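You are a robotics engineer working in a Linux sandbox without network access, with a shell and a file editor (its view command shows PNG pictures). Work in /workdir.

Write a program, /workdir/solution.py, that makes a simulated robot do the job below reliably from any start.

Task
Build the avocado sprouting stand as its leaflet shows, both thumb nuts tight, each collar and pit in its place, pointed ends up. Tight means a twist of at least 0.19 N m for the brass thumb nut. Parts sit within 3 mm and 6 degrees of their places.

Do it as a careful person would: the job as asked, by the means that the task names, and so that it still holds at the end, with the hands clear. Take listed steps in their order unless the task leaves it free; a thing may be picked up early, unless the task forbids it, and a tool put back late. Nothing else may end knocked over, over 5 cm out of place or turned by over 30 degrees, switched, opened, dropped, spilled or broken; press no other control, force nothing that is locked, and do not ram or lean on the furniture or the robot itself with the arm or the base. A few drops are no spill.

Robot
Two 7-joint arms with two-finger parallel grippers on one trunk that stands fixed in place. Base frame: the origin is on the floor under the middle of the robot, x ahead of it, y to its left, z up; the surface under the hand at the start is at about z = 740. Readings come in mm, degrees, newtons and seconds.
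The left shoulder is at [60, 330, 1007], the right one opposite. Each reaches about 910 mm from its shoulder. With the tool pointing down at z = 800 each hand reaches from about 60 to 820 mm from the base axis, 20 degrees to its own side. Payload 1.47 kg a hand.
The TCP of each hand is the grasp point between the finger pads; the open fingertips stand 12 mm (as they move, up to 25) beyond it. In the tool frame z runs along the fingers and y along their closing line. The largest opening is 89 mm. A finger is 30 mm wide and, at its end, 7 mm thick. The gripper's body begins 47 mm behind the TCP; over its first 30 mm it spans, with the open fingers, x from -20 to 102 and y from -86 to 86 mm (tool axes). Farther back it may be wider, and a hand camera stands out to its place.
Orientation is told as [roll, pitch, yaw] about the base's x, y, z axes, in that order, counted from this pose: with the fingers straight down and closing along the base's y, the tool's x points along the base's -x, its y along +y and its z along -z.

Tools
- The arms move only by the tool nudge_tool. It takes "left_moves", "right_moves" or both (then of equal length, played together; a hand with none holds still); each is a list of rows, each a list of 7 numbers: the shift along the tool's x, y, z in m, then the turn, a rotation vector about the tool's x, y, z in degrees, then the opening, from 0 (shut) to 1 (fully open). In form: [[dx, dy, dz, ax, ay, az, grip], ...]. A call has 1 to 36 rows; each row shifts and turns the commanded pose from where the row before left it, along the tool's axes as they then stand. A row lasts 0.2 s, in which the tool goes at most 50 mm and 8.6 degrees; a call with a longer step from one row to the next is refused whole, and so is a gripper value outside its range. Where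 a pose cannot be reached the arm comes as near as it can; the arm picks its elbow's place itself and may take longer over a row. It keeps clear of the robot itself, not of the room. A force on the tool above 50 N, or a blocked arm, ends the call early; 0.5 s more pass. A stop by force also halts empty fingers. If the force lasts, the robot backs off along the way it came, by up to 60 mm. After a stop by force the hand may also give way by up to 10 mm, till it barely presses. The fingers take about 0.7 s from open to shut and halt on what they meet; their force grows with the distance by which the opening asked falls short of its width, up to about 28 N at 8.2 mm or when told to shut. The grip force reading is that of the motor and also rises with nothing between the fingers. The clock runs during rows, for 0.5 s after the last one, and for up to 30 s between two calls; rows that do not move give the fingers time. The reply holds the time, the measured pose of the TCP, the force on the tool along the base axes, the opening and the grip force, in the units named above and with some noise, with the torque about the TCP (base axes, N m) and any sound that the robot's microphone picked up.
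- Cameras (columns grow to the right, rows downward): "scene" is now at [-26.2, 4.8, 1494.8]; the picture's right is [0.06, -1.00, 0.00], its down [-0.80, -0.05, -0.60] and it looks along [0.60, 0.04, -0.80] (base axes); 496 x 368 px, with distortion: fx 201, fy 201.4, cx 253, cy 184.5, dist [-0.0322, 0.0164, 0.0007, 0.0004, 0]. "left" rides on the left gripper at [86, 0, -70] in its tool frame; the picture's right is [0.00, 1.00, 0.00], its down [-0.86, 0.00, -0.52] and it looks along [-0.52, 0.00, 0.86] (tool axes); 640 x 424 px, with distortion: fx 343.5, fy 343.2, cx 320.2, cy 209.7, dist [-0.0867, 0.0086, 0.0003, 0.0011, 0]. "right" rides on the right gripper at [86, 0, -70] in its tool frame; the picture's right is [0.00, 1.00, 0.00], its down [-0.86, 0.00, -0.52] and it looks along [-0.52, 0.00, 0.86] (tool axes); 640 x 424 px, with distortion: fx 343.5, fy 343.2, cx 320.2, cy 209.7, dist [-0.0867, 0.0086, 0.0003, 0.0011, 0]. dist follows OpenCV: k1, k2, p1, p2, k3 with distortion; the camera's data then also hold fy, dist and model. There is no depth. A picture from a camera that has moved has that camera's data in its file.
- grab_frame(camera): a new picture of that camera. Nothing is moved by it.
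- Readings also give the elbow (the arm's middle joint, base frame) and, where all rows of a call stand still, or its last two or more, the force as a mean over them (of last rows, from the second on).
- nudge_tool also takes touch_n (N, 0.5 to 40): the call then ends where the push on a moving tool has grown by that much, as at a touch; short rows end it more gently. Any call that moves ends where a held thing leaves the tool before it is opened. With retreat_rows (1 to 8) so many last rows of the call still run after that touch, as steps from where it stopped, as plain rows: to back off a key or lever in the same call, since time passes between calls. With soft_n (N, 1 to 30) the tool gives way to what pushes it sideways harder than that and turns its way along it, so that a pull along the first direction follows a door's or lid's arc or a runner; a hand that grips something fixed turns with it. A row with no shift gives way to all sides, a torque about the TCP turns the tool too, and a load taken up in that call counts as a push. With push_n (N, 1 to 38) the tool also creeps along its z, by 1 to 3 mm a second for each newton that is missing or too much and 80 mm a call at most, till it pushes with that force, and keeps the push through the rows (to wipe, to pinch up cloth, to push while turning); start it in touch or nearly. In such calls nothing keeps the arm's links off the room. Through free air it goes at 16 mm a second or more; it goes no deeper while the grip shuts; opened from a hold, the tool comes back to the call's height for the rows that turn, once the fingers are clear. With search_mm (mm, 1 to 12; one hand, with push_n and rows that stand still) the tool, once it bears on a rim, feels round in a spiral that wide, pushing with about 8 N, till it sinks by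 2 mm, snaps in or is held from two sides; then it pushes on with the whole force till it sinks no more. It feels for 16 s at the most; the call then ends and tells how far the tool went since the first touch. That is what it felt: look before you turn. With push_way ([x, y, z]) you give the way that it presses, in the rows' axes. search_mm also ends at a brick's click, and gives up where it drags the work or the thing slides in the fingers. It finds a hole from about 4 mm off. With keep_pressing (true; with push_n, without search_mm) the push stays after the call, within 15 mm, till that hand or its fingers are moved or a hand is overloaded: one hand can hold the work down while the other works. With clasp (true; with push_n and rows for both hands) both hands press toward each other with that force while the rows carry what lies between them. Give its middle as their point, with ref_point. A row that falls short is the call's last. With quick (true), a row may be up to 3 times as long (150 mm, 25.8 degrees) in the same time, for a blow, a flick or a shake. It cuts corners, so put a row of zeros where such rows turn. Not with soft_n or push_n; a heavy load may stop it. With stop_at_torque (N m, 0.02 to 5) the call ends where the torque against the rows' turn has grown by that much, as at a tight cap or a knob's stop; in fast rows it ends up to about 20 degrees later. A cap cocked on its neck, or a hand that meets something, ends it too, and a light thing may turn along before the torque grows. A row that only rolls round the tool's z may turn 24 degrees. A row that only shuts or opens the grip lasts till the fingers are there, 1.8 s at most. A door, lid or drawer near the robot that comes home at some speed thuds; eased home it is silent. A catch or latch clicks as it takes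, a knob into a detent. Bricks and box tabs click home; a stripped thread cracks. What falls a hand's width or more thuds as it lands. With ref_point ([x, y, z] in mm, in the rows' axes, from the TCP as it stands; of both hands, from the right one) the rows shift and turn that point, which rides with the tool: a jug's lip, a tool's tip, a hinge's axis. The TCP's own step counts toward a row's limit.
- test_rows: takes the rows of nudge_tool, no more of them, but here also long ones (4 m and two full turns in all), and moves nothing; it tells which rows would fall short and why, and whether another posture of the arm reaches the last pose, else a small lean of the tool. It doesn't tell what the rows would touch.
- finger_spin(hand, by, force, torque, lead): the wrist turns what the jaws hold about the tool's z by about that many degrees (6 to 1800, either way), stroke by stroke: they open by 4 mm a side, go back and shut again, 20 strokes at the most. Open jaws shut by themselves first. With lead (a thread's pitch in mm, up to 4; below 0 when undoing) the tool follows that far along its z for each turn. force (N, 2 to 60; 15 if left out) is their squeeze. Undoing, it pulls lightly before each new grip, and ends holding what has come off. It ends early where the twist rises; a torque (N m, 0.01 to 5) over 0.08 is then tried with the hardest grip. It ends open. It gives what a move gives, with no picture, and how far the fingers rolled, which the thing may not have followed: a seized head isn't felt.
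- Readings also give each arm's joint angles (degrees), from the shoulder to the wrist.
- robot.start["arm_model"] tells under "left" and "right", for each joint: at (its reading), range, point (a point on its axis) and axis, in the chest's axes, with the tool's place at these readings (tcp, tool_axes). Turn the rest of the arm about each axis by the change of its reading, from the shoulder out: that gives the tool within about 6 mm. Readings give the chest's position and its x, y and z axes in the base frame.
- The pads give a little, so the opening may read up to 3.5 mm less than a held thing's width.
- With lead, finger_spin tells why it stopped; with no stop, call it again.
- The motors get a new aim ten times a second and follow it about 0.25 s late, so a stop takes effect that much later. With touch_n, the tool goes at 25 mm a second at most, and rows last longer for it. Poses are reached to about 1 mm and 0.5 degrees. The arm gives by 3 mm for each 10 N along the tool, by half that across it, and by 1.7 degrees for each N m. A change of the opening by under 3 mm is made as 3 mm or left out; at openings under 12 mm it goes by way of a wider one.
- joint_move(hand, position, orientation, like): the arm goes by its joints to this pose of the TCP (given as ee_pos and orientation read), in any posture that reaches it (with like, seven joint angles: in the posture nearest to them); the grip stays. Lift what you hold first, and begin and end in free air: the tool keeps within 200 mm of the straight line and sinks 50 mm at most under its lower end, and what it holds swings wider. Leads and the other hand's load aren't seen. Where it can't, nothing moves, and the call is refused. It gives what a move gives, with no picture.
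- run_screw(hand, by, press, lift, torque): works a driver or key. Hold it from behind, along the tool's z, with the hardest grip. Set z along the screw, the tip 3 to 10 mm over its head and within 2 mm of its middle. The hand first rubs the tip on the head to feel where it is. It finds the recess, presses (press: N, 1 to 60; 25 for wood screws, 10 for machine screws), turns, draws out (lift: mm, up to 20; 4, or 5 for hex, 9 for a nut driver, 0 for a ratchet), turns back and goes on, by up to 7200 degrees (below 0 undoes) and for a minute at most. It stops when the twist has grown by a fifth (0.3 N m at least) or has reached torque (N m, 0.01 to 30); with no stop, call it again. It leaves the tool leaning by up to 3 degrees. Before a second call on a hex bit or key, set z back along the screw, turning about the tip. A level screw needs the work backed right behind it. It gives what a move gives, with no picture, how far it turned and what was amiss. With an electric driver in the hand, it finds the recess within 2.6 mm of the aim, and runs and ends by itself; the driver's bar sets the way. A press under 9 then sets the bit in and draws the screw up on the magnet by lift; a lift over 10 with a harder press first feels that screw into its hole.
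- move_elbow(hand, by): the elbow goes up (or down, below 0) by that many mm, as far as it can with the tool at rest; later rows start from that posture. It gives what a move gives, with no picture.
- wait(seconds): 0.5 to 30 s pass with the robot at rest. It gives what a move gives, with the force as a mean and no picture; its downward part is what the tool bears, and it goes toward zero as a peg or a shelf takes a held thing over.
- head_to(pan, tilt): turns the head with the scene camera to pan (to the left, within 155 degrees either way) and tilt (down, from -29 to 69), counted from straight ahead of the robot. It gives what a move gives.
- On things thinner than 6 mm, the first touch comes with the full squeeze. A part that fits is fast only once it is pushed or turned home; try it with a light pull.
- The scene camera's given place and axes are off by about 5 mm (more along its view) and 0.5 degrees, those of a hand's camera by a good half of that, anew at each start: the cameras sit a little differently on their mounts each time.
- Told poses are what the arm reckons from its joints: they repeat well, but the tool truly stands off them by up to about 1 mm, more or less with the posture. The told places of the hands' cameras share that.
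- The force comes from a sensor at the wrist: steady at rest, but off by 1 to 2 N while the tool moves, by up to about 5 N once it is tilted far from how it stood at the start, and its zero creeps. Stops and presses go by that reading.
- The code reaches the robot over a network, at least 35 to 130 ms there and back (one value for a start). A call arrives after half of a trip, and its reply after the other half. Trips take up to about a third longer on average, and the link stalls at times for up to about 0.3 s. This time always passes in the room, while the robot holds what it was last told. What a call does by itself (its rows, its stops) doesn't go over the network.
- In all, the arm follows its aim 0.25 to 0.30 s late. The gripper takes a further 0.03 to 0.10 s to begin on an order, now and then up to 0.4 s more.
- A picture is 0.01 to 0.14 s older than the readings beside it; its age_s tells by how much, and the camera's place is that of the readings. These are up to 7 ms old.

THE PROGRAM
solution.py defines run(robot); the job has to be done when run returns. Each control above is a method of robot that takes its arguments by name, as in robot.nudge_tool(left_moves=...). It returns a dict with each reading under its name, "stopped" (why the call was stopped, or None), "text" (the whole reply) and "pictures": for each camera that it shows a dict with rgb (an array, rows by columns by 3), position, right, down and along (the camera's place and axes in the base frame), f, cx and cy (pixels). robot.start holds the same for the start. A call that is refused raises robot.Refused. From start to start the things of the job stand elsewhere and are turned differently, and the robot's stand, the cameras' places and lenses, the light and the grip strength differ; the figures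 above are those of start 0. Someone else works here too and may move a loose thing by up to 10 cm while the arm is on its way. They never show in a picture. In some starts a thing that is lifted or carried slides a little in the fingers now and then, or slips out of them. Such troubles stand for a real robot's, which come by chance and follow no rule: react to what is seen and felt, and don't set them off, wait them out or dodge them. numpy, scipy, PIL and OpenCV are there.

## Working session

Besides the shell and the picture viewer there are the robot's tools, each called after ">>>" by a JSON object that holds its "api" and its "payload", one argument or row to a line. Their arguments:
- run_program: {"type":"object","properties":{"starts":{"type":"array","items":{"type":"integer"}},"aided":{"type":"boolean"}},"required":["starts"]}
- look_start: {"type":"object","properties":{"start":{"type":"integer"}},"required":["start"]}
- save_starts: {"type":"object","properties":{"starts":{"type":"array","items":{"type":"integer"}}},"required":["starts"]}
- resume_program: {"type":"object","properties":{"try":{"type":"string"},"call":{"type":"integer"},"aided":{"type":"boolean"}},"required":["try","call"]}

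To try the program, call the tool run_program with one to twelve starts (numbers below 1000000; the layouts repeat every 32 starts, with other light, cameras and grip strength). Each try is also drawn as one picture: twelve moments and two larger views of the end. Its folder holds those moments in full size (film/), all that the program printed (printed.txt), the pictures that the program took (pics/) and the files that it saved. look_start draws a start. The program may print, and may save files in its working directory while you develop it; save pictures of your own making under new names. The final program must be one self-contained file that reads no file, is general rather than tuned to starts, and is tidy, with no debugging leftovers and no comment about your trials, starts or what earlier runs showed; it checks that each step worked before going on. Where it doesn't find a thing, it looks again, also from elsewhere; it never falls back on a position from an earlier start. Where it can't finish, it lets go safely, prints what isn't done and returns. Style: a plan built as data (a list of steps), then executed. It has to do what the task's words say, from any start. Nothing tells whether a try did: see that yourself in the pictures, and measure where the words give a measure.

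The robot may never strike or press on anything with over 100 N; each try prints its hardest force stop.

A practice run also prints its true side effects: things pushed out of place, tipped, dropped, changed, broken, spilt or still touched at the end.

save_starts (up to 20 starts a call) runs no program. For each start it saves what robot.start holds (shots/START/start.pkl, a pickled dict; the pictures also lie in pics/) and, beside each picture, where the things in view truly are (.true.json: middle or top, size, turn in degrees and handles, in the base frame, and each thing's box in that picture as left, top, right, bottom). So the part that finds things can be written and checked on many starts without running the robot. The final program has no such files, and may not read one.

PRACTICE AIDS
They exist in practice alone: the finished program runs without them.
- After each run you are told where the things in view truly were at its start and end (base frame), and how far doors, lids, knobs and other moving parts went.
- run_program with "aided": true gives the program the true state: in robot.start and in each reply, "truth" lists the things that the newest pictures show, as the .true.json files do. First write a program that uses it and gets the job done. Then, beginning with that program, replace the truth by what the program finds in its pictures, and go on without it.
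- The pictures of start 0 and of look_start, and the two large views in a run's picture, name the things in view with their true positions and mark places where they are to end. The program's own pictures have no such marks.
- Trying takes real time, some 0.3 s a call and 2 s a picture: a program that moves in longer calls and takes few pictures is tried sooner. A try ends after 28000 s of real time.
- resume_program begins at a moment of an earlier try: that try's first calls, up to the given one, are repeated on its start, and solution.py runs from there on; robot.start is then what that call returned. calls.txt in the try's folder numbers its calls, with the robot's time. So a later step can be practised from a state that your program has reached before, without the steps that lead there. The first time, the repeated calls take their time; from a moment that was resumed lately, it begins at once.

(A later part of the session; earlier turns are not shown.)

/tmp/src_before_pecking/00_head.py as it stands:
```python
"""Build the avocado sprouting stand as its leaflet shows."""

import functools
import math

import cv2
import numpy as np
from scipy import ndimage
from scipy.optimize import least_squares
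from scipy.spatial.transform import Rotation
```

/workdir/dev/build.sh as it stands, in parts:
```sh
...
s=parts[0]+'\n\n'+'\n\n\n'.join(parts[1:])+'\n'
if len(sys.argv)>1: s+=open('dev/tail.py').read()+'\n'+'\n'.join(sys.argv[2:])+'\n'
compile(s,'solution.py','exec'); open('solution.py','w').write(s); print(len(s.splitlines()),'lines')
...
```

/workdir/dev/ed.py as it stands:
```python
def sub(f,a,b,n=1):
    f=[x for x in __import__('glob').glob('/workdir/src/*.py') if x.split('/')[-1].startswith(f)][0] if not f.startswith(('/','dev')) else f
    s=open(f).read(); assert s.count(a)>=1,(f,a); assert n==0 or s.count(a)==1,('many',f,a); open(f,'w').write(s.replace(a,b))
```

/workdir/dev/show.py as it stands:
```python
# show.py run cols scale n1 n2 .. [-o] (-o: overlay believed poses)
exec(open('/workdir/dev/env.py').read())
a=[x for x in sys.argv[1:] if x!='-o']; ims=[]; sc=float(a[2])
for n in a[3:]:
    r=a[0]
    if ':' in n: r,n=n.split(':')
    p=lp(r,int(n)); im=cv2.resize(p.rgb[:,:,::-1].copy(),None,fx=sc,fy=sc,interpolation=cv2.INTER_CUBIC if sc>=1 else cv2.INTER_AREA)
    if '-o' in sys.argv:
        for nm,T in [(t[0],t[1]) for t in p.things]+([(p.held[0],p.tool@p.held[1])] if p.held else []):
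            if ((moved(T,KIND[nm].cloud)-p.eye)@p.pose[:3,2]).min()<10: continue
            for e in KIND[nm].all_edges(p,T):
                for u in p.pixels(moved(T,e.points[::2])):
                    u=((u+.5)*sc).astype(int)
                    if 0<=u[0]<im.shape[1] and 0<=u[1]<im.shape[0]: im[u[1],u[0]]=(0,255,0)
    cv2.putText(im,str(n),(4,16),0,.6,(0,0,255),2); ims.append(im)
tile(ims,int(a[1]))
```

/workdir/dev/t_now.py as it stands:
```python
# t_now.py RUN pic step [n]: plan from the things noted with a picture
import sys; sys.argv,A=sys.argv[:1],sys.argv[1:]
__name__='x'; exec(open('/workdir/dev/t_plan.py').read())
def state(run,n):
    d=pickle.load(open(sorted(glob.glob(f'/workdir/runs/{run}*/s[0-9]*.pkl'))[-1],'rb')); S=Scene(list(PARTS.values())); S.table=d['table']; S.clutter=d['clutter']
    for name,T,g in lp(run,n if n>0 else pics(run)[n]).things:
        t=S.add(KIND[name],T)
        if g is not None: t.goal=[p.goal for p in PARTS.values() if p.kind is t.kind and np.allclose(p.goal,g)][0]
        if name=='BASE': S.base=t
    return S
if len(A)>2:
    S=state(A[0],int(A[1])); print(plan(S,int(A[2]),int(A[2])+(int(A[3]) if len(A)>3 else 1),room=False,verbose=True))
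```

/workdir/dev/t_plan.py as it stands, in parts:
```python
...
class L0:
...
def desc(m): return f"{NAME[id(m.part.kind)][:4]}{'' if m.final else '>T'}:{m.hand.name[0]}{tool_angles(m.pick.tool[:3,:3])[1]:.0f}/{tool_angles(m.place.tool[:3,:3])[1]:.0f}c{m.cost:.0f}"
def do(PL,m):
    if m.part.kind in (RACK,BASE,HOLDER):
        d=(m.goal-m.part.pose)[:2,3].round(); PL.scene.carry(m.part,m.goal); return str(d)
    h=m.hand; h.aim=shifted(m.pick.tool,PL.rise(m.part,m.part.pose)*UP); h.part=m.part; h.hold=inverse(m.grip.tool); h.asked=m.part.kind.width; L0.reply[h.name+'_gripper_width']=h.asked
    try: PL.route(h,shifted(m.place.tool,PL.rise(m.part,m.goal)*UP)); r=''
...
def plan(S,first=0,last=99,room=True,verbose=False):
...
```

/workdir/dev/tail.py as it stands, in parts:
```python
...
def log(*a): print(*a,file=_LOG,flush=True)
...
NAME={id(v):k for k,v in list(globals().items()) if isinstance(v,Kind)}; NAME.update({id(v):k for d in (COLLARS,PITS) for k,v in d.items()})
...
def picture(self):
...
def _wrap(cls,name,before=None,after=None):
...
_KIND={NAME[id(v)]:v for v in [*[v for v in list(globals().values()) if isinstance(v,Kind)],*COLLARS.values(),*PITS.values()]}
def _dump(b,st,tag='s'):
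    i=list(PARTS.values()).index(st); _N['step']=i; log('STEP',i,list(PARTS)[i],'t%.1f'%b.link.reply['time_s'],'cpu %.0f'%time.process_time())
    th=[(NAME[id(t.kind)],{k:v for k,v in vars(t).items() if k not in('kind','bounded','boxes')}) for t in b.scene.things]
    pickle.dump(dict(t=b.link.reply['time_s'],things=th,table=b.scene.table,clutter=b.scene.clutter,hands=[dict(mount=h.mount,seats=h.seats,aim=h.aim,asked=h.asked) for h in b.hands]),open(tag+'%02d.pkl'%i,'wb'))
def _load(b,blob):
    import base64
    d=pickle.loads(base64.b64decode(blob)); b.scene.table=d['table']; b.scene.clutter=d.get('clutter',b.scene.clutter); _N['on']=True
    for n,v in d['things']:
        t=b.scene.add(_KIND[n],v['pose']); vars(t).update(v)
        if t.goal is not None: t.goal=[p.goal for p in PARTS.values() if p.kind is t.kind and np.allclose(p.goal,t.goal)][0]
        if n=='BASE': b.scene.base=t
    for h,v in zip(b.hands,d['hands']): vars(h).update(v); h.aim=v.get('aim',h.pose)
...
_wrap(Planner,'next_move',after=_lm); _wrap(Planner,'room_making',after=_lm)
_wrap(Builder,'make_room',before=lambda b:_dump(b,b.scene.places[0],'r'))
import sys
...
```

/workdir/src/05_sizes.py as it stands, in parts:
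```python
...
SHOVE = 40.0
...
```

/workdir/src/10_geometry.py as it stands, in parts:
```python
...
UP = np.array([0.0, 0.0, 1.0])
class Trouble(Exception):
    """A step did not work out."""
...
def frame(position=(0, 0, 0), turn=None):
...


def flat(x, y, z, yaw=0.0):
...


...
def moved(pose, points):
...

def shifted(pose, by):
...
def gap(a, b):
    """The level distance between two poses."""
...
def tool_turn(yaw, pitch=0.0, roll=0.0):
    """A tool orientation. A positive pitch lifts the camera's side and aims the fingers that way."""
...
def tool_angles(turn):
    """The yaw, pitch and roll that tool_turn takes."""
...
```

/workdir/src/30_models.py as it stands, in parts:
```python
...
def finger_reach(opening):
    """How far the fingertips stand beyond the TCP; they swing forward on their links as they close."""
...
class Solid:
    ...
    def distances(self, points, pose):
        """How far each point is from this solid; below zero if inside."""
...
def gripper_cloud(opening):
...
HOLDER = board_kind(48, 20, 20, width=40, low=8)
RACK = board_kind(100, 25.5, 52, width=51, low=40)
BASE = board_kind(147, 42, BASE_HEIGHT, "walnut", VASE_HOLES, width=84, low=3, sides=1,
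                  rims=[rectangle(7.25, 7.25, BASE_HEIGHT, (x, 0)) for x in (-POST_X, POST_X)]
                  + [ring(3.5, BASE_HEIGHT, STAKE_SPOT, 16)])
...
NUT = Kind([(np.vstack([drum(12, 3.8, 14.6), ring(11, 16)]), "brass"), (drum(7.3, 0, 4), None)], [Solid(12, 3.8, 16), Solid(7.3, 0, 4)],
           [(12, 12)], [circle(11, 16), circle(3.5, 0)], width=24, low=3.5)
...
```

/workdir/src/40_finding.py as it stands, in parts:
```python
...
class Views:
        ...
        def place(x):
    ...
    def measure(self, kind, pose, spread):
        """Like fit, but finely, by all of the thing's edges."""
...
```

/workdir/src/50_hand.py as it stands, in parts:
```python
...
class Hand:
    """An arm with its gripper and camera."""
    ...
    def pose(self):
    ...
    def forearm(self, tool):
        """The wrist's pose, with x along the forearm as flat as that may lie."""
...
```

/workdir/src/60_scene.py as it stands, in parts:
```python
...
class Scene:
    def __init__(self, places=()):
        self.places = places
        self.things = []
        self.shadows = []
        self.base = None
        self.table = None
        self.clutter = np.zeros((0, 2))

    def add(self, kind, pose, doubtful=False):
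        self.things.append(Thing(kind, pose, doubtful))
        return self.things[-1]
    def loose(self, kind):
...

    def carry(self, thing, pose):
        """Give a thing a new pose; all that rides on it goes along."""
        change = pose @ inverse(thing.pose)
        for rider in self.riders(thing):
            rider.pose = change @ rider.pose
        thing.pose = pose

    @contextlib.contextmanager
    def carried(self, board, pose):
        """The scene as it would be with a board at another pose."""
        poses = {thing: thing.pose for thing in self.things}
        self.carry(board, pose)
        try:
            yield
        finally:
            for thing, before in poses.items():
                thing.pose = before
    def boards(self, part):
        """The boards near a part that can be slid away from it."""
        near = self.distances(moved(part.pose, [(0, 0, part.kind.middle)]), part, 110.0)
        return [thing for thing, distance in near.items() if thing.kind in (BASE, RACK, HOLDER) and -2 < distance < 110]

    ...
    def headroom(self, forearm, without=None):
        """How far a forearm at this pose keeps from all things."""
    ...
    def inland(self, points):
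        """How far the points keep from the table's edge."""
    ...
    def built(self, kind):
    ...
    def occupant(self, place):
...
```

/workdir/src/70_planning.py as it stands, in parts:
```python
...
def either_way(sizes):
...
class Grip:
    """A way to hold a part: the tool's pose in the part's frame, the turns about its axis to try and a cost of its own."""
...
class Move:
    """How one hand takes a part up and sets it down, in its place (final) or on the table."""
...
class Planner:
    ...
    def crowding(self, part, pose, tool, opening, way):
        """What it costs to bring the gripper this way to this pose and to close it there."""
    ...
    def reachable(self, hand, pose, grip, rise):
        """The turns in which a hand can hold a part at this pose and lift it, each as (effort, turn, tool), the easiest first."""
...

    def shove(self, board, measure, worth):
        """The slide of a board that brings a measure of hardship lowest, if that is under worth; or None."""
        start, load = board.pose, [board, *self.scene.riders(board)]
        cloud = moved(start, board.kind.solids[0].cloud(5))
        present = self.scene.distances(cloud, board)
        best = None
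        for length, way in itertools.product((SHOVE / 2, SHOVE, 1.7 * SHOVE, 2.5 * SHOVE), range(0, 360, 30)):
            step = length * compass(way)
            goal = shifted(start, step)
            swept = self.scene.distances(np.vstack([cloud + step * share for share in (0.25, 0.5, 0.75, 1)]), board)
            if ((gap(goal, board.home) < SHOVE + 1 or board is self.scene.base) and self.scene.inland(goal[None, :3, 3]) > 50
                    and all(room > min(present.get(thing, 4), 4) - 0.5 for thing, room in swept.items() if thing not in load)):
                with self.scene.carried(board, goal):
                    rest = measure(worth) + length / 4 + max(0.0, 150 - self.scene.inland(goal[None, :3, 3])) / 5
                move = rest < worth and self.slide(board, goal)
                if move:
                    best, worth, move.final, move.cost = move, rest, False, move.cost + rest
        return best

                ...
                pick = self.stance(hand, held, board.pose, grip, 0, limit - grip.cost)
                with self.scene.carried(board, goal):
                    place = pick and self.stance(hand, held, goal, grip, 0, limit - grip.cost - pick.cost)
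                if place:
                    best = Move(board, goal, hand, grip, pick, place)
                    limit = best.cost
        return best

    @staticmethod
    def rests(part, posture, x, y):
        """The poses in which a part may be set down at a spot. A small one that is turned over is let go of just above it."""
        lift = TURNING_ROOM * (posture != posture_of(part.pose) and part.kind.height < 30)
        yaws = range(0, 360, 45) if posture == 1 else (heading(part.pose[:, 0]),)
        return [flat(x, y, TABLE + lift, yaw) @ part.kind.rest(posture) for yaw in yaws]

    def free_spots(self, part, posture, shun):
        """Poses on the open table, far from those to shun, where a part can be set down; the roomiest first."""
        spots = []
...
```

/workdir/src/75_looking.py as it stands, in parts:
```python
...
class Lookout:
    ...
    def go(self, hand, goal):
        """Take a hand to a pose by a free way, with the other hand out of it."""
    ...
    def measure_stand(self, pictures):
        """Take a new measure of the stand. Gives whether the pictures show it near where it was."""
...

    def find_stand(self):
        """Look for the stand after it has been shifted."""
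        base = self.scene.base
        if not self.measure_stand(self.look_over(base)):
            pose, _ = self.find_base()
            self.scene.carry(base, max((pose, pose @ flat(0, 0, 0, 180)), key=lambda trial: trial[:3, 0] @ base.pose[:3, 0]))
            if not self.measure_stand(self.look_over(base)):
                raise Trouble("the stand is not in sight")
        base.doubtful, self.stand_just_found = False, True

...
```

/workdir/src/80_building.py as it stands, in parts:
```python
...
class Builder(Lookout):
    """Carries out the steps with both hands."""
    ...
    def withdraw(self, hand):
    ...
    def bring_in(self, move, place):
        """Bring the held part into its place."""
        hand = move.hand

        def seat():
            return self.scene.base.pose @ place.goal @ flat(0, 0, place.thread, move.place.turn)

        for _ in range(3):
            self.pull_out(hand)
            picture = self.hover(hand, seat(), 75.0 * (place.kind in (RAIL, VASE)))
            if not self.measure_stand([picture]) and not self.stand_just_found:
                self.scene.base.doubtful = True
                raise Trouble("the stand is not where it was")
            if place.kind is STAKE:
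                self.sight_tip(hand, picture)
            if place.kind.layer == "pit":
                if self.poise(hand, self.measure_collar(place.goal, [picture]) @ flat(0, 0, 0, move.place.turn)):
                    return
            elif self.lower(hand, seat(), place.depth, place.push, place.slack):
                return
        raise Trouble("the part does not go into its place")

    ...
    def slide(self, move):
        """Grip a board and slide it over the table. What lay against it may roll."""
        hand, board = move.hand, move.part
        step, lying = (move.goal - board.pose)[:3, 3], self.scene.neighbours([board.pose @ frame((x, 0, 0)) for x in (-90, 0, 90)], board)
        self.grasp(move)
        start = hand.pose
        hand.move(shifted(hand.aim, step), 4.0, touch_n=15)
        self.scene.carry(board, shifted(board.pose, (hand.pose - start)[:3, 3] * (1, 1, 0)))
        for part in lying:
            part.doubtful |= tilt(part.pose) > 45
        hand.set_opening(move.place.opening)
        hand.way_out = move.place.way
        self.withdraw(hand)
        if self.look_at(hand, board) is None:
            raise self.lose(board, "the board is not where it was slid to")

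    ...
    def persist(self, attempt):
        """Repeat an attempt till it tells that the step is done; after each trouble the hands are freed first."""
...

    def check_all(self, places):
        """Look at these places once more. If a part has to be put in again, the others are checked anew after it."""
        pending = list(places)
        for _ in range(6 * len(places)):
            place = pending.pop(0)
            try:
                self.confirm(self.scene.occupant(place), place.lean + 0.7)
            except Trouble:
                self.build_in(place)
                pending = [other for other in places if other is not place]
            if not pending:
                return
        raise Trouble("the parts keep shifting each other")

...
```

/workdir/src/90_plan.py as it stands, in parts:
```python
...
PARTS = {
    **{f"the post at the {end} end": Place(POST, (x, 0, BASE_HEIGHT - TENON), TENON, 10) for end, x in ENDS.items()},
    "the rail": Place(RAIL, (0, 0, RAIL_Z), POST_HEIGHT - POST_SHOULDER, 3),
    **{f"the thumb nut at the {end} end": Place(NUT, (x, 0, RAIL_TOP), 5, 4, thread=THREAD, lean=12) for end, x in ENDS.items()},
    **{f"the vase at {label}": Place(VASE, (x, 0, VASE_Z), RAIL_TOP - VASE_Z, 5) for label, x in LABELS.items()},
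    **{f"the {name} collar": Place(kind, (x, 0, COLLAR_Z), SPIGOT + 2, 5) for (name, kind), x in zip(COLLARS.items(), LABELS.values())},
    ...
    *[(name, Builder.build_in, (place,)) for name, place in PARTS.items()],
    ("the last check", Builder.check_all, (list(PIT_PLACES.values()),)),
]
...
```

```bash
cd /workdir && cat dev/t_plan.py; ls runs/032_start263/p*.pkl | tail -3; ls runs/032_start266/p*.pkl | tail -1; grep -n "study leafy" runs/032_start266/log.txt | tail -1 | cut -c1-80;  grep -n "study leafy" runs/032_start263/log.txt | tail -1 | cut -c1-80
```

```text
# t_plan.py layouts.. : plan whole job on truth scenes (both leafy directions)
exec(open('/workdir/dev/env.py').read())
NAME={id(v):k for k,v in KIND.items()}
class L0:
    reply={f'{h}_{k}':v for h,sg in(('left',1),('right',-1)) for k,v in (('ee_pos',[412,330*sg,1046]),('orientation',[0,31,180]),('gripper_width',88.8))}
def truth_scene(s,sign=0):
    L=layout(s); S=Scene(); S.table=np.array([[235,-590],[1000,-590],[1000,650],[235,650]],np.float32)
    for t in L:
        n=t['name']; x,y,z=t['centre']; F=flat(x,y,TABLE,t['yaw'])
        if n=='sprouting stand base': S.base=S.add(BASE,F)
        elif n=='stand post': S.add(POST,shifted(F,5*UP))
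        elif n=='vase rail': S.add(RAIL,shifted(F,(z-744.5+1)*UP))
        elif n=='glass vase': S.add(VASE,F)
        elif 'collar' in n: S.add(COLLARS[n.split()[0]],F)
        elif 'nut' in n: S.add(NUT,F)
        elif n=='rail rest': S.add(REST,F)
        elif n.startswith('bare'):
            R=S.add(RACK,F@frame((10,0,0))).pose
            for k,nm in((PITS['bare'],'bare'),(PITS['sprouted'],'sprouted'),(STAKE,'stake')): S.add(k,R@frame(RACK_SEATS[nm]))
        elif n.startswith('leafy'):
            d=compass(t['yaw']-90+180*sign); S.add(PITS['leafy'],frame(np.array([x,y,max(z,757.5)])-41*d,swing(UP,d)))
    P=[p.pose for p in S.loose(POST)]
    if len(P)==2: S.add(HOLDER,flat(*(P[0]+P[1])[:2,3]/2,TABLE,heading(P[1][:3,3]-P[0][:3,3])))
    for y in (0,60,120,180,-60,-120):
        T=flat(798,S.base.pose[1,3]+y,TABLE,-90)
        if S.clearance(moved(T,LEAFLET.cloud)+[0,0,10])>2: S.add(LEAFLET,T); break
    return S
def desc(m): return f"{NAME[id(m.part.kind)][:4]}{'' if m.final else '>T'}:{m.hand.name[0]}{tool_angles(m.pick.tool[:3,:3])[1]:.0f}/{tool_angles(m.place.tool[:3,:3])[1]:.0f}c{m.cost:.0f}"
def do(PL,m):
    if m.part.kind in (RACK,BASE,HOLDER):
        d=(m.goal-m.part.pose)[:2,3].round(); PL.scene.carry(m.part,m.goal); return str(d)
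    h=m.hand; h.aim=shifted(m.pick.tool,PL.rise(m.part,m.part.pose)*UP); h.part=m.part; h.hold=inverse(m.grip.tool); h.asked=m.part.kind.width; L0.reply[h.name+'_gripper_width']=h.asked
    try: PL.route(h,shifted(m.place.tool,PL.rise(m.part,m.goal)*UP)); r=''
    except Trouble: r='NOROUTE'
    h.part=None; m.part.pose=m.goal; return r
def plan(S,first=0,last=99,room=True,verbose=False):
    PL=Planner(S,[Hand(L0,'left',1),Hand(L0,'right',-1)]); out=[]; places=list(PARTS.values()); t0=time.time(); slow=0
    for _ in range(4*room):
        m=PL.room_making(places)
        if not m: break
        out.append('ROOM '+desc(m)+do(PL,m))
    for pl in places[first:last]:
        if not S.loose(pl.kind): out.append('no'+NAME[id(pl.kind)]); S.add(pl.kind,S.base.pose@pl.goal).goal=pl.goal; continue
        for _ in range(5):
            t1=time.time(); m=PL.next_move(S.loose(pl.kind),S.base.pose@pl.goal,pl.kind is NUT); slow=max(slow,time.time()-t1)
            if not m: out.append('FAIL '+NAME[id(pl.kind)]); p=S.loose(pl.kind)[0]; p.pose=S.base.pose@pl.goal; p.goal=pl.goal; break
            r=do(PL,m)
            if verbose or r or m.cost>45 or not m.final and m.part.kind is not NUT: out.append(desc(m)+r)
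            if m.final: m.part.goal=pl.goal; break
            if tilt(m.goal)>45 and m.part.kind.height<30 or m.goal[2,3]>745 and m.part.kind.stands: m.part.pose=shifted(m.goal,-TURNING_ROOM*UP)
        else: out.append('LOOP')
    return ' '.join(out)+' [%.0fs max %.0f]'%(time.time()-t0,slow)
def real_scene(s):
    for f in sorted(glob.glob('/workdir/runs/01[4-9]*/s00.pkl')+glob.glob('/workdir/runs/0[2-9]*/[rs]00.pkl')+glob.glob('/workdir/scenes/*/s00.pkl')):
        if int(f.split('start')[-1].split('/')[0])%32==s:
            d=pickle.load(open(f,'rb')); S=Scene(); S.table=d['table']
            for n,v in d['things']:
                t=S.add(KIND[n],v['pose'])
                if n=='BASE': S.base=t
            return S
if __name__=='__main__':
  for s in map(int,sys.argv[1:]):
        S=real_scene(s); print(s,'R' if S else 'T',plan(S or truth_scene(s,0)),flush=True)
runs/032_start263/p166.pkl
runs/032_start263/p167.pkl
runs/032_start263/p168.pkl
runs/032_start266/p146.pkl
723:    study leafy p[144, 145, 146] ag1.84 at[ 911.4 -203.1  758. ] d[0. 0. 0.]
737:    study leafy p[163, 164, 165] ag1.86 at[ 713.8 -433.7  761.2] d[ 0.  0. -
```

```bash
cd /workdir && python dev/show.py 032_start263 3 0.75 163 164 165 032_start266:144 032_start266:145 032_start266:146
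```

```text
(no output)
```

View /workdir/pics/m.png

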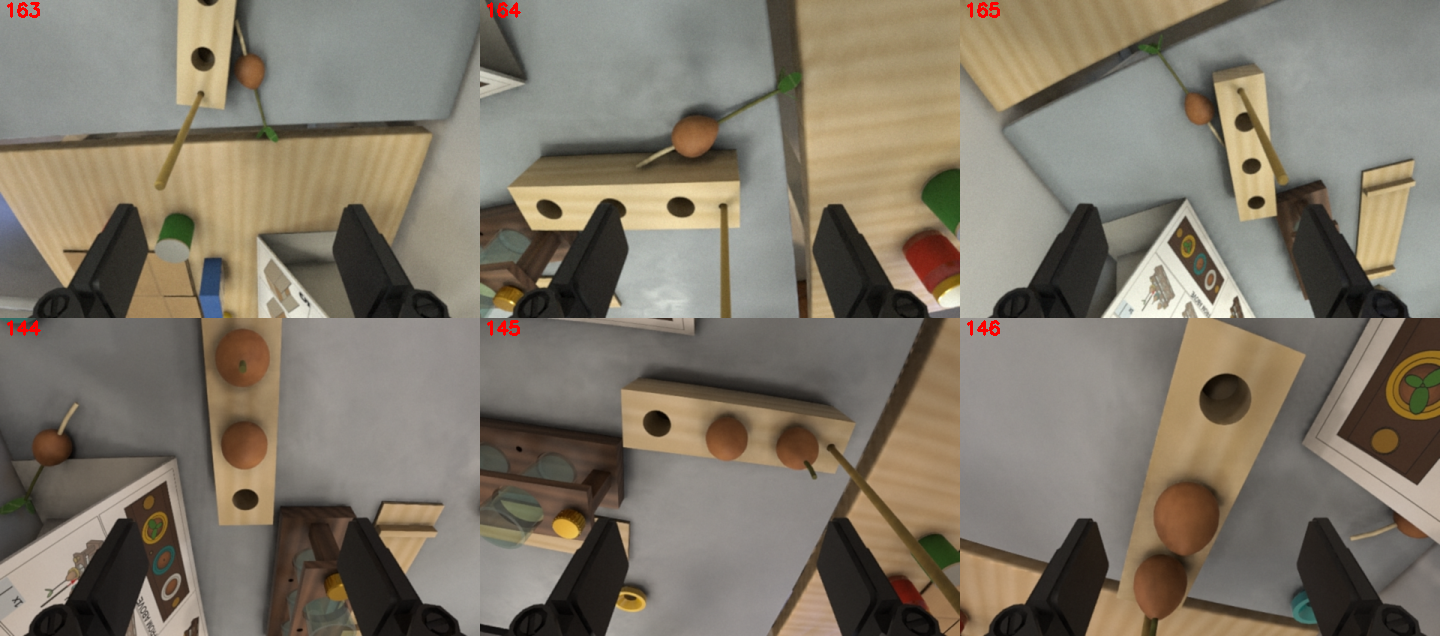

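```bash
cd /workdir && cat src/00_head.py && sed -n '1,58p' src/30_models.py && grep -n "\.home\|SHOVE" src/* dev/*.py | cut -c1-170
```

```text
"""Build the avocado sprouting stand as its leaflet shows."""

import contextlib
import functools
import itertools
import math

import cv2
import numpy as np
from scipy import ndimage
from scipy.optimize import least_squares
from scipy.spatial.transform import Rotation
# ---------------------------------------------------------------- shapes


def finger_reach(opening):
    """How far the fingertips stand beyond the TCP; they swing forward on their links as they close."""
    return math.sqrt(55.0 ** 2 - (opening / 2 - 8.9) ** 2) - 30.0


def finger_pieces(opening, spacing=1e9):
    """The fingers as convex pieces in the tool's frame."""
    tip, inner = finger_reach(opening) - 1.5, opening / 2
    pieces = [lattice((-15, 15), (inner, inner + 7), (tip - 38, tip), spacing),
              lattice((-12, 12), (inner + 7, inner + 13), (tip - 40, tip - 10), spacing),
              lattice((-15, 15), (inner + 3, inner + 20), (tip - 54, tip - 35), spacing),
              lattice((-10, 10), (inner + 16, inner + 34), (tip - 66, tip - 44), 2 * spacing),
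              lattice((-9, 9), (inner + 30, inner + 46), (tip - 84, tip - 56), 2 * spacing)]
    return pieces + [p * (1, -1, 1) for p in pieces]


def drum(radius, low, high, centre=(0.0, 0.0)):
    return np.vstack([ring(radius, low, centre), ring(radius, high, centre)])


def block(half_x, half_y, low, high, centre=(0.0, 0.0)):
    return np.vstack([rectangle(half_x, half_y, low, centre), rectangle(half_x, half_y, high, centre)])


class Solid:
    """An upright cylinder (one half size) or box (two) that the grippers keep clear of."""

    def __init__(self, halves, low, high, seat=np.eye(4)):
        self.halves = np.atleast_1d(np.array(halves, float))
        self.half_height = (high - low) / 2
        self.seat = seat @ frame((0, 0, (low + high) / 2))
        self.corners = moved(self.seat, block(self.halves[0], self.halves[-1], -self.half_height, self.half_height))

    def distance(self, points, pose):
        return float(self.distances(points, pose).min())

    def distances(self, points, pose):
        """How far each point is from this solid; below zero if inside."""
        q = np.abs(moved(inverse(pose @ self.seat), points))
        sides = np.linalg.norm(q[:, :2], axis=1, keepdims=True) if len(self.halves) == 1 else q[:, :2]
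        beyond = np.c_[sides - self.halves, q[:, 2] - self.half_height]
        return np.linalg.norm(np.maximum(beyond, 0), axis=1) + np.minimum(beyond.max(1), 0)

    def cloud(self, spacing=14):
        h = self.half_height
        if len(self.halves) == 2:
            return moved(self.seat, lattice(*[(-half, half) for half in self.halves], (-h, h), spacing))
        rings = [ring(self.halves[0], z, count=4 + int(self.halves[0] / 2)) for z in np.linspace(-h, h, 2 + int(h / 8))]
        return moved(self.seat, np.vstack(rings))


FOREARM = Solid((150, 78), -48, 48, frame((100, 0, 0)))
GRIPPER_SOLIDS = {Solid((24.5, 52), -80, -47, frame((3.5, 0, 0))): 14, Solid((38, 52), -160, -80): 25,
                  Solid((12.5, 20), -120, -82, frame((-45.5, 0, 0))): 14, Solid((18, 16), -100, -62, frame((92, 0, 0))): 14,
                  Solid((18, 6), -122, -92, frame((56, 0, 0))): 16}
src/05_sizes.py:31:SHOVE = 40.0
src/60_scene.py:8:        self.kind, self.pose, self.home = kind, pose, pose
src/70_planning.py:204:        for length, way in itertools.product((SHOVE / 2, SHOVE, 1.7 * SHOVE, 2.5 * SHOVE), range(0, 360, 30)):
src/70_planning.py:208:            if ((gap(goal, board.home) < SHOVE + 1 or board is self.scene.base) and self.scene.inland(goal[None, :3, 3]) > 50
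dev/t_fuzz.py:8:        t=S.add(KIND[n],v['pose']); t.home=v.get('home',t.pose)
```

```bash
cd /workdir && python - <<'E'
exec(open('dev/ed.py').read())
sub('60','self.kind, self.pose, self.home = kind, pose, pose','self.kind, self.pose = kind, pose')
sub('60','''        self.clutter = np.zeros((0, 2))

    def add''','''        self.clutter = np.zeros((0, 2))
        self.slid = {kind: np.zeros(3) for kind in (BASE, RACK, HOLDER)}

    def add''')
sub('60','''if thing.kind in (BASE, RACK, HOLDER) and -2 < distance < 110]''','''if thing.kind in self.slid and -2 < distance < 110]''')
sub('60','''    @contextlib.contextmanager
    def filled(''','''    def astray(self, board, step=0.0):
        """By how much a board that is no part of the stand has been slid too far to be left there, after a further step."""
        return 0.0 if board is self.base else max(0.0, float(np.linalg.norm(self.slid[board.kind] + step)) - SHOVE - 1)

    @contextlib.contextmanager
    def filled(''')
sub('70','''    def shove(self, board, measure, worth):''','''    def misplacement(self, board, step=0.0):
        """What it costs if a board stands near the table's edge after a step, or so that it has to be slid back in the end."""
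        astray = self.scene.astray(board, step)
        return 30 * (astray > 0) + astray + max(0.0, 150 - self.scene.inland(board.pose[None, :3, 3] + step)) / 5

    def shove(self, board, measure, worth):''')
sub('70','''            if ((gap(goal, board.home) < SHOVE + 1 or board is self.scene.base) and self.scene.inland(goal[None, :3, 3]) > 50
                    and all(room > min(present.get(thing, 4), 4) - 0.5 for thing, room in swept.items() if thing not in load)):
                with self.scene.carried(board, goal):
                    rest = measure(worth) + length / 4 + max(0.0, 150 - self.scene.inland(goal[None, :3, 3])) / 5
''','''            rest = length / 4 + self.misplacement(board, step)
            if (rest < worth and self.scene.inland(goal[None, :3, 3]) > 50
                    and all(room > min(present.get(thing, 4), 4) - 0.5 for thing, room in swept.items() if thing not in load)):
                with self.scene.carried(board, goal):
                    rest += measure(worth)
''')
sub('70','''    @staticmethod
    def rests(''','''    def pressing(self, part, pose):
        """The best way to press on a built-in part with the shut fingers, or None."""
        best, limit = None, self.HOPELESS
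        for pitch in either_way((0, 15, 30)):
            turn = tool_turn(0, pitch)
            grip = Grip(frame(part.kind.height * UP - turn @ (-14 * np.sign(pitch), 0, finger_reach(0) - 1.5), turn), range(0, 360, 15))
            for hand in self.hands:
                stance = self.stance(hand, part, pose, grip, 40, limit)
                if stance:
                    best, limit = Move(part, pose, hand, grip, stance, stance), stance.cost
        return best

    @staticmethod
    def rests(''')
sub('80','''        self.scene.carry(board, shifted(board.pose, (hand.pose - start)[:3, 3] * (1, 1, 0)))
''','''        step = (hand.pose - start)[:3, 3] * (1, 1, 0)
        self.scene.carry(board, shifted(board.pose, step))
        self.scene.slid[board.kind] += step
''')
sub('80','''            if not self.measure_stand([picture]) and not self.stand_just_found:
                self.scene.base.doubtful = True
                raise Trouble("the stand is not where it was")
''','''            self.check_stand(picture)
''')
sub('75','''    def find_stand(self):''','''    def check_stand(self, picture):
        if not self.measure_stand([picture]) and not self.stand_just_found:
            self.scene.base.doubtful = True
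            raise Trouble("the stand is not where it was")

    def find_stand(self):''')
sub('80','''    def check_all(self, places):''','''    def press_home(self, place):
        """Press on a nut with the shut fingers and feel that it is down: a part that jams in the rail may draw it up with its posts."""

        def attempt():
            move = self.planner.pressing(self.scene.occupant(place), self.scene.base.pose @ place.goal)
            if not move:
                raise Trouble("no hand can get at the nut")
            hand, stance = move.hand, move.pick
            hand.asked = 0.0
            self.go(hand, shifted(stance.tool, 40 * stance.way))
            self.check_stand(hand.picture())
            tool = self.scene.base.pose @ place.goal @ flat(0, 0, 0, stance.turn) @ move.grip.tool
            hand.way_out = stance.way
            hand.move(shifted(tool, 12 * UP))
            hand.move(shifted(tool, -8 * UP), 2.0, touch_n=12)
            if abs(hand.pose[2, 3] - tool[2, 3]) > 3:
                raise Trouble("the posts are not down in the base")
            self.withdraw(hand)
            return True

        self.persist(attempt)

    def put_back(self):
        """Slide the rack and the posts' holder back if they had to go far."""

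        def attempt():
            for board in self.scene.loose(RACK) + self.scene.loose(HOLDER):
                if self.scene.astray(board) > 3:
                    move = self.planner.shove(board, lambda limit: 0.0, self.planner.misplacement(board))
                    if not move:
                        raise Trouble("a board cannot be slid back")
                    self.slide(move)
                    return False
            return True

        self.persist(attempt)

    def check_all(self, places):''')
sub('90','''    ("the last check",''','''    ("putting back what was slid aside", Builder.put_back, ()),
    *[(f"pressing on {name}", Builder.press_home, (place,)) for name, place in PARTS.items() if place.kind is NUT],
    ("the last check",''')
sub('dev/tail.py',"_wrap(Builder,'make_room'","_wrap(Planner,'pressing',after=_lm); _wrap(Builder,'put_back',before=lambda b:log('PUT BACK',b.scene.slid[RACK],b.scene.slid[HOLDER]))\n_wrap(Builder,'make_room'")
sub('dev/tail.py',"clutter=b.scene.clutter,hands","clutter=b.scene.clutter,slid={NAME[id(k)]:v for k,v in b.scene.slid.items()},hands")
sub('dev/tail.py',"_N['on']=True\n","_N['on']=True; b.scene.slid.update({_KIND[k]:v for k,v in d.get('slid',{}).items()})\n")
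sub('dev/t_plan.py',"d=(m.goal-m.part.pose)[:2,3].round();","d=(m.goal-m.part.pose)[:2,3].round(); PL.scene.slid[m.part.kind][:2]+=d;")
E
cat > dev/t_tmp.py <<'E'
import sys; sys.argv=sys.argv[:1]
exec(open('/workdir/dev/t_now.py').read())
S=state('032_start263',165); S.slid[RACK]+=(-34,20,0)
print(plan(S,13,15,room=False,verbose=True), S.slid[RACK])
PL=Planner(S,[Hand(L0,'left',1),Hand(L0,'right',-1)])
b=S.loose(RACK)[0]
for _ in range(3):
    if S.astray(b)>3:
        m=PL.shove(b,lambda l:0.0,PL.misplacement(b)); print(m and desc(m)+do(PL,m),S.slid[RACK])
for run in sorted(glob.glob('runs/03[02]*')):
    S=state(run[5:],-1); PL=Planner(S,[Hand(L0,'left',1),Hand(L0,'right',-1)]); t0=time.time()
    print(run,[(lambda m:m and desc(m)+' y%.0f'%tool_angles(m.pick.tool[:3,:3])[0])(PL.pressing(t,S.base.pose@t.goal)) for t in S.built(NUT)],'%.1f'%(time.time()-t0))
E
python dev/t_tmp.py
```

```text
RACK>T:r-0/-0c87[-40.   0.] leaf>T:r-2/10c91 leaf:l-30/60c62 STAK:r0/-0c4 [30s max 19] [-74.  20.   0.]
RACK>T:r-0/-0c16[40.  0.] [-34.  20.   0.]
runs/030_start247 ['NUT:r-30/-30c26 y89', 'NUT:l0/0c5 y89'] 0.8
runs/030_start248 ['NUT:r-30/-30c25 y90', 'NUT:l0/0c4 y90'] 0.7
runs/030_start249 ['NUT:l0/0c4 y91', 'NUT:r-30/-30c25 y91'] 0.6
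runs/030_start250 ['NUT:l-0/-0c7 y96', 'NUT:r-30/-30c27 y81'] 0.6
runs/030_start251 ['NUT:l0/0c5 y105', 'NUT:r-30/-30c25 y90'] 0.7
runs/030_start252 ['NUT:l0/0c4 y91', 'NUT:r-30/-30c25 y91'] 0.7
runs/030_start253 ['NUT:r-30/-30c26 y90', 'NUT:l-0/-0c4 y90'] 0.7
runs/030_start254 ['NUT:l-0/-0c3 y-142'] 0.1
runs/032_start255 [None, 'NUT:l0/0c5 y90'] 0.8
runs/032_start256 ['NUT:r-30/-30c25 y91', 'NUT:l0/0c4 y91'] 0.7
runs/032_start259 ['NUT:r-30/-30c27 y90', 'NUT:l0/0c5 y90'] 0.8
runs/032_start260 ['NUT:l0/0c4 y92', 'NUT:r-30/-30c24 y92'] 0.7
runs/032_start262 ['NUT:r-30/-30c28 y89', 'NUT:l0/0c5 y104'] 0.7
runs/032_start263 ['NUT:l-0/-0c4 y91', 'NUT:r0/0c5 y-89'] 0.1
runs/032_start266 ['NUT:l0/0c4 y90', 'NUT:r-0/-0c3 y-105'] 0.2
runs/032_start286 ['NUT:l-0/-0c6 y-96', None] 0.9
```

```bash
cd /workdir && cat > dev/t_tmp.py <<'E'
import sys; sys.argv=sys.argv[:1]
exec(open('/workdir/dev/t_now.py').read())
for run in ('032_start255','032_start286','032_start256'):
    S=state(run,-1); PL=Planner(S,[Hand(L0,'left',1),Hand(L0,'right',-1)])
    part=max(S.built(NUT),key=lambda t:t.goal[0,3]); pose=S.base.pose@part.goal; print(run,pose[:3,3])
    for pitch,roll in ((0,0),(15,0),(-15,0),(30,0),(-30,0),(45,0),(-45,0),(0,15),(0,-15),(0,30),(0,-30)):
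        turn=tool_turn(0,pitch,roll)
        grip = Grip(frame(part.kind.height * UP - turn @ (-14 * np.sign(pitch), 0, finger_reach(0) - 1.5), turn), range(0, 360, 15))
        for hand in PL.hands:
            R=PL.reachable(hand,pose,grip,20); o=[]
            for e,t,tool in R:
                pts=moved(tool,gripper_cloud(0)); d=S.distances(pts,part); th=min(d,key=d.get)
                o.append((round(d[th]),NAME[id(th.kind)],round(S.headroom(hand.forearm(tool),part)),round(e),round(tool_angles(tool[:3,:3])[0]),round(PL.crowding(part,pose,tool,36,-tool[:3,2]),0)))
            print(' ',pitch,roll,hand.name,len(R),sorted(o,reverse=True)[:3])
E
python dev/t_tmp.py
```

```text
032_start255 [644.82  59.64 829.06]
  0 0 left 20 [(-5, 'leafy', 25, 3, -120, inf), (-6, 'leafy', 25, 7, -60, inf), (-6, 'leafy', 25, 6, 15, inf)]
  0 0 right 20 [(-5, 'leafy', 25, 7, -120, inf), (-6, 'leafy', 25, 13, 0, inf), (-6, 'leafy', 25, 11, -15, inf)]
  15 0 left 20 [(-4, 'leafy', 25, 5, -120, inf), (-4, 'leafy', 25, 3, -150, inf), (-4, 'leafy', 25, 3, -165, inf)]
  15 0 right 12 [(-4, 'leafy', 25, 7, 135, inf), (-4, 'leafy', 25, 3, -120, inf), (-4, 'leafy', 25, 3, -165, inf)]
  -15 0 left 20 [(-3, 'leafy', 25, 7, 180, inf), (-3, 'leafy', 25, 4, -120, inf), (-4, 'leafy', 25, 8, -60, inf)]
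  -15 0 right 8 [(-4, 'leafy', 25, 7, -45, inf), (-6, 'leafy', 25, 8, 0, inf), (-6, 'leafy', 25, 7, -15, inf)]
  30 0 left 14 [(6, 'POST', 25, 8, -150, inf), (-1, 'leafy', 25, 11, 60, inf), (-1, 'leafy', 25, 9, 75, inf)]
  30 0 right 12 [(6, 'POST', 25, 7, -150, inf), (-1, 'leafy', 25, 7, -135, inf), (-4, 'leafy', 25, 11, 135, inf)]
  -30 0 left 8 [(4, 'yellow', 25, 10, 45, inf), (1, 'yellow', 25, 9, 60, inf), (0, 'yellow', 25, 17, 90, 7.0)]
  -30 0 right 4 [(0, 'yellow', 25, 14, 120, inf), (-1, 'yellow', 25, 10, 105, inf), (-4, 'leafy', 25, 11, -45, inf)]
  45 0 left 12 [(5, 'POST', 25, 17, -135, inf), (5, 'POST', 25, 16, -150, inf), (5, 'POST', 25, 15, 180, inf)]
  45 0 right 12 [(5, 'yellow', 25, 16, -90, 1.0), (5, 'POST', 25, 15, 180, inf), (5, 'POST', 25, 15, -165, inf)]
  -45 0 left 6 [(5, 'POST', 25, 17, 45, inf), (4, 'yellow', 25, 17, 60, inf), (3, 'yellow', 25, 19, 75, 13.0)]
  -45 0 right 5 [(5, 'yellow', 25, 18, 90, 1.0), (4, 'yellow', 25, 25, 120, inf), (3, 'yellow', 25, 18, 105, 13.0)]
  0 15 left 16 [(4, 'leafy', 25, 10, 0, inf), (3, 'leafy', 25, 10, 15, inf), (-2, 'leafy', 25, 15, 30, inf)]
  0 15 right 9 [(1, 'leafy', 25, 8, -15, inf), (-2, 'leafy', 25, 3, -90, inf), (-4, 'leafy', 25, 4, -60, inf)]
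  0 -15 left 16 [(4, 'leafy', 25, 4, 180, inf), (3, 'leafy', 25, 5, -165, inf), (1, 'leafy', 25, 3, 165, inf)]
  0 -15 right 10 [(4, 'leafy', 25, 3, 180, inf), (3, 'leafy', 25, 4, -165, inf), (1, 'leafy', 25, 3, 165, inf)]
  0 30 left 9 [(-4, 'leafy', 25, 7, -150, inf), (-6, 'leafy', 25, 8, 150, inf), (-6, 'leafy', 25, 8, -120, inf)]
  0 30 right 7 [(4, 'POST', 25, 10, -45, inf), (4, 'POST', 25, 9, -60, 29.0), (-3, 'leafy', 25, 8, -75, inf)]
  0 -30 left 8 [(4, 'POST', 25, 8, 165, 36.0), (4, 'POST', 25, 7, 150, inf), (4, 'POST', 25, 7, 135, inf)]
  0 -30 right 7 [(4, 'POST', 25, 12, -150, inf), (4, 'POST', 25, 9, 120, 29.0), (4, 'POST', 25, 8, 150, inf)]
032_start286 [642.74  30.97 829.15]
  0 0 left 20 [(-5, 'leafy', 25, 7, 9, inf), (-5, 'leafy', 25, 7, -66, inf), (-5, 'leafy', 25, 2, -141, inf)]
  0 0 right 20 [(-5, 'leafy', 25, 6, -36, inf), (-5, 'leafy', 25, 4, 144, inf), (-5, 'leafy', 25, 4, -66, inf)]
  15 0 left 20 [(-4, 'leafy', 25, 4, -141, inf), (-5, 'leafy', 25, 3, -156, inf), (-5, 'leafy', 25, 2, 174, inf)]
  15 0 right 14 [(-4, 'leafy', 25, 2, -141, inf), (-5, 'leafy', 25, 8, -51, inf), (-5, 'leafy', 25, 3, 174, inf)]
  -15 0 left 16 [(-4, 'leafy', 25, 7, -66, inf), (-5, 'leafy', 25, 7, 24, inf), (-5, 'leafy', 25, 5, -126, inf)]
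  -15 0 right 10 [(-4, 'leafy', 25, 7, -66, inf), (-5, 'leafy', 25, 8, -6, inf), (-5, 'leafy', 25, 7, 129, inf)]
  30 0 left 14 [(2, 'leafy', 25, 8, -156, inf), (2, 'leafy', 25, 7, -171, inf), (0, 'leafy', 25, 10, 69, inf)]
  30 0 right 12 [(2, 'leafy', 25, 7, -156, inf), (2, 'leafy', 25, 7, -171, inf), (-5, 'leafy', 25, 10, 129, inf)]
  -30 0 left 6 [(3, 'yellow', 25, 10, 39, inf), (0, 'yellow', 25, 9, 54, inf), (-1, 'sprouted', 25, 9, -111, inf)]
  -30 0 right 4 [(0, 'yellow', 25, 10, 114, inf), (-2, 'yellow', 25, 10, 99, inf), (-5, 'leafy', 25, 10, -51, inf)]
  45 0 left 12 [(5, 'leafy', 25, 14, 159, inf), (5, 'POST', 25, 16, -141, inf), (5, 'POST', 25, 16, -156, inf)]
  45 0 right 12 [(5, 'leafy', 25, 16, 159, inf), (5, 'POST', 25, 15, 174, inf), (5, 'POST', 25, 15, -171, inf)]
  -45 0 left 6 [(5, 'POST', 25, 17, 39, inf), (3, 'yellow', 25, 18, 69, 14.0), (3, 'yellow', 25, 17, 54, inf)]
  -45 0 right 4 [(4, 'yellow', 25, 18, 114, inf), (3, 'yellow', 25, 17, 99, 17.0), (-4, 'leafy', 25, 17, -36, inf)]
  0 15 left 14 [(0, 'leafy', 25, 12, 9, inf), (-1, 'leafy', 25, 6, -96, inf), (-4, 'leafy', 25, 5, -111, inf)]
  0 15 right 11 [(4, 'leafy', 25, 8, -6, inf), (4, 'leafy', 25, 7, -21, inf), (0, 'leafy', 25, 6, -36, inf)]
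  0 -15 left 14 [(4, 'leafy', 25, 4, 174, inf), (3, 'leafy', 25, 3, 159, inf), (0, 'leafy', 25, 7, -171, inf)]
  0 -15 right 11 [(4, 'leafy', 25, 3, 174, inf), (3, 'leafy', 25, 3, 159, inf), (0, 'leafy', 25, 3, 144, inf)]
  0 30 left 8 [(-5, 'leafy', 25, 7, -156, inf), (-6, 'leafy', 25, 9, 144, inf), (-6, 'leafy', 25, 8, -141, inf)]
  0 30 right 7 [(4, 'POST', 25, 9, -51, inf), (4, 'POST', 25, 8, -66, 29.0), (3, 'leafy', 25, 8, -81, 26.0)]
  0 -30 left 8 [(4, 'POST', 25, 8, 159, 40.0), (4, 'POST', 25, 7, 144, inf), (4, 'POST', 25, 7, 129, inf)]
  0 -30 right 7 [(4, 'POST', 25, 9, 114, 29.0), (4, 'POST', 25, 8, 144, inf), (4, 'POST', 25, 8, 129, inf)]
032_start256 [ 649.9  -100.01  829.02]
  0 0 left 0 []
  0 0 right 20 [(-6, 'leafy', 25, 7, -14, inf), (-6, 'leafy', 25, 5, -29, inf), (-6, 'leafy', 25, 4, -44, inf)]
  15 0 left 8 [(-4, 'leafy', 25, 6, -164, inf), (-4, 'leafy', 25, 4, -179, inf), (-6, 'leafy', 25, 3, 166, inf)]
  15 0 right 20 [(-4, 'leafy', 25, 10, -14, inf), (-4, 'leafy', 25, 8, -29, inf), (-4, 'leafy', 25, 7, -44, inf)]
  -15 0 left 4 [(-4, 'leafy', 25, 9, 16, inf), (-4, 'leafy', 25, 9, 1, inf), (-9, 'leafy', 25, 9, -74, inf)]
  -15 0 right 20 [(-4, 'leafy', 25, 5, -59, inf), (-4, 'leafy', 25, 4, 166, inf), (-4, 'leafy', 25, 4, 151, inf)]
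  30 0 left 10 [(5, 'yellow', 25, 10, -149, inf), (-2, 'leafy', 25, 10, 76, inf), (-2, 'leafy', 25, 8, 106, inf)]
  30 0 right 13 [(5, 'yellow', 25, 7, -149, inf), (-2, 'leafy', 25, 10, 106, inf), (-2, 'leafy', 25, 9, 121, inf)]
  -30 0 left 2 [(5, 'yellow', 25, 12, 31, inf), (-2, 'leafy', 25, 12, -104, inf)]
  -30 0 right 8 [(2, 'yellow', 25, 11, 136, inf), (-1, 'yellow', 25, 9, 121, inf), (-1, 'leafy', 25, 9, -74, inf)]
  45 0 left 10 [(5, 'POST', 25, 17, -149, inf), (5, 'POST', 25, 16, -164, inf), (5, 'POST', 25, 15, -179, inf)]
  45 0 right 12 [(5, 'POST', 25, 15, -134, inf), (5, 'POST', 25, 14, -149, inf), (5, 'POST', 25, 14, -164, inf)]
  -45 0 left 2 [(5, 'POST', 25, 18, 31, inf), (-8, 'leafy', 25, 18, -104, inf)]
  -45 0 right 7 [(3, 'yellow', 25, 17, 121, inf), (3, 'yellow', 25, 17, 91, 3.0), (2, 'yellow', 25, 18, 76, 21.0)]
  0 15 left 9 [(-2, 'leafy', 25, 8, -89, inf), (-4, 'leafy', 25, 10, -74, inf), (-6, 'leafy', 25, 9, 166, inf)]
  0 15 right 20 [(-1, 'leafy', 25, 7, -29, inf), (-2, 'leafy', 25, 3, -89, inf), (-4, 'leafy', 25, 9, 76, inf)]
  0 -15 left 9 [(-4, 'leafy', 25, 9, 121, inf), (-4, 'leafy', 25, 4, 106, inf), (-6, 'leafy', 25, 10, 1, inf)]
  0 -15 right 20 [(5, 'leafy', 25, 2, -179, inf), (4, 'leafy', 25, 2, 166, inf), (4, 'leafy', 25, 2, -164, inf)]
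  0 30 left 6 [(-6, 'leafy', 25, 9, -134, inf), (-6, 'leafy', 25, 8, -149, inf), (-7, 'leafy', 25, 9, -119, inf)]
  0 30 right 9 [(5, 'POST', 25, 9, -59, 33.0), (1, 'leafy', 25, 8, -74, 62.0), (-6, 'leafy', 25, 7, -134, inf)]
  0 -30 left 6 [(5, 'POST', 25, 8, 121, 32.0), (1, 'leafy', 25, 7, 106, 62.0), (-6, 'leafy', 25, 9, 46, inf)]
  0 -30 right 9 [(5, 'POST', 25, 8, 121, 32.0), (5, 'POST', 25, 7, 136, inf), (4, 'POST', 25, 7, 166, inf)]
```

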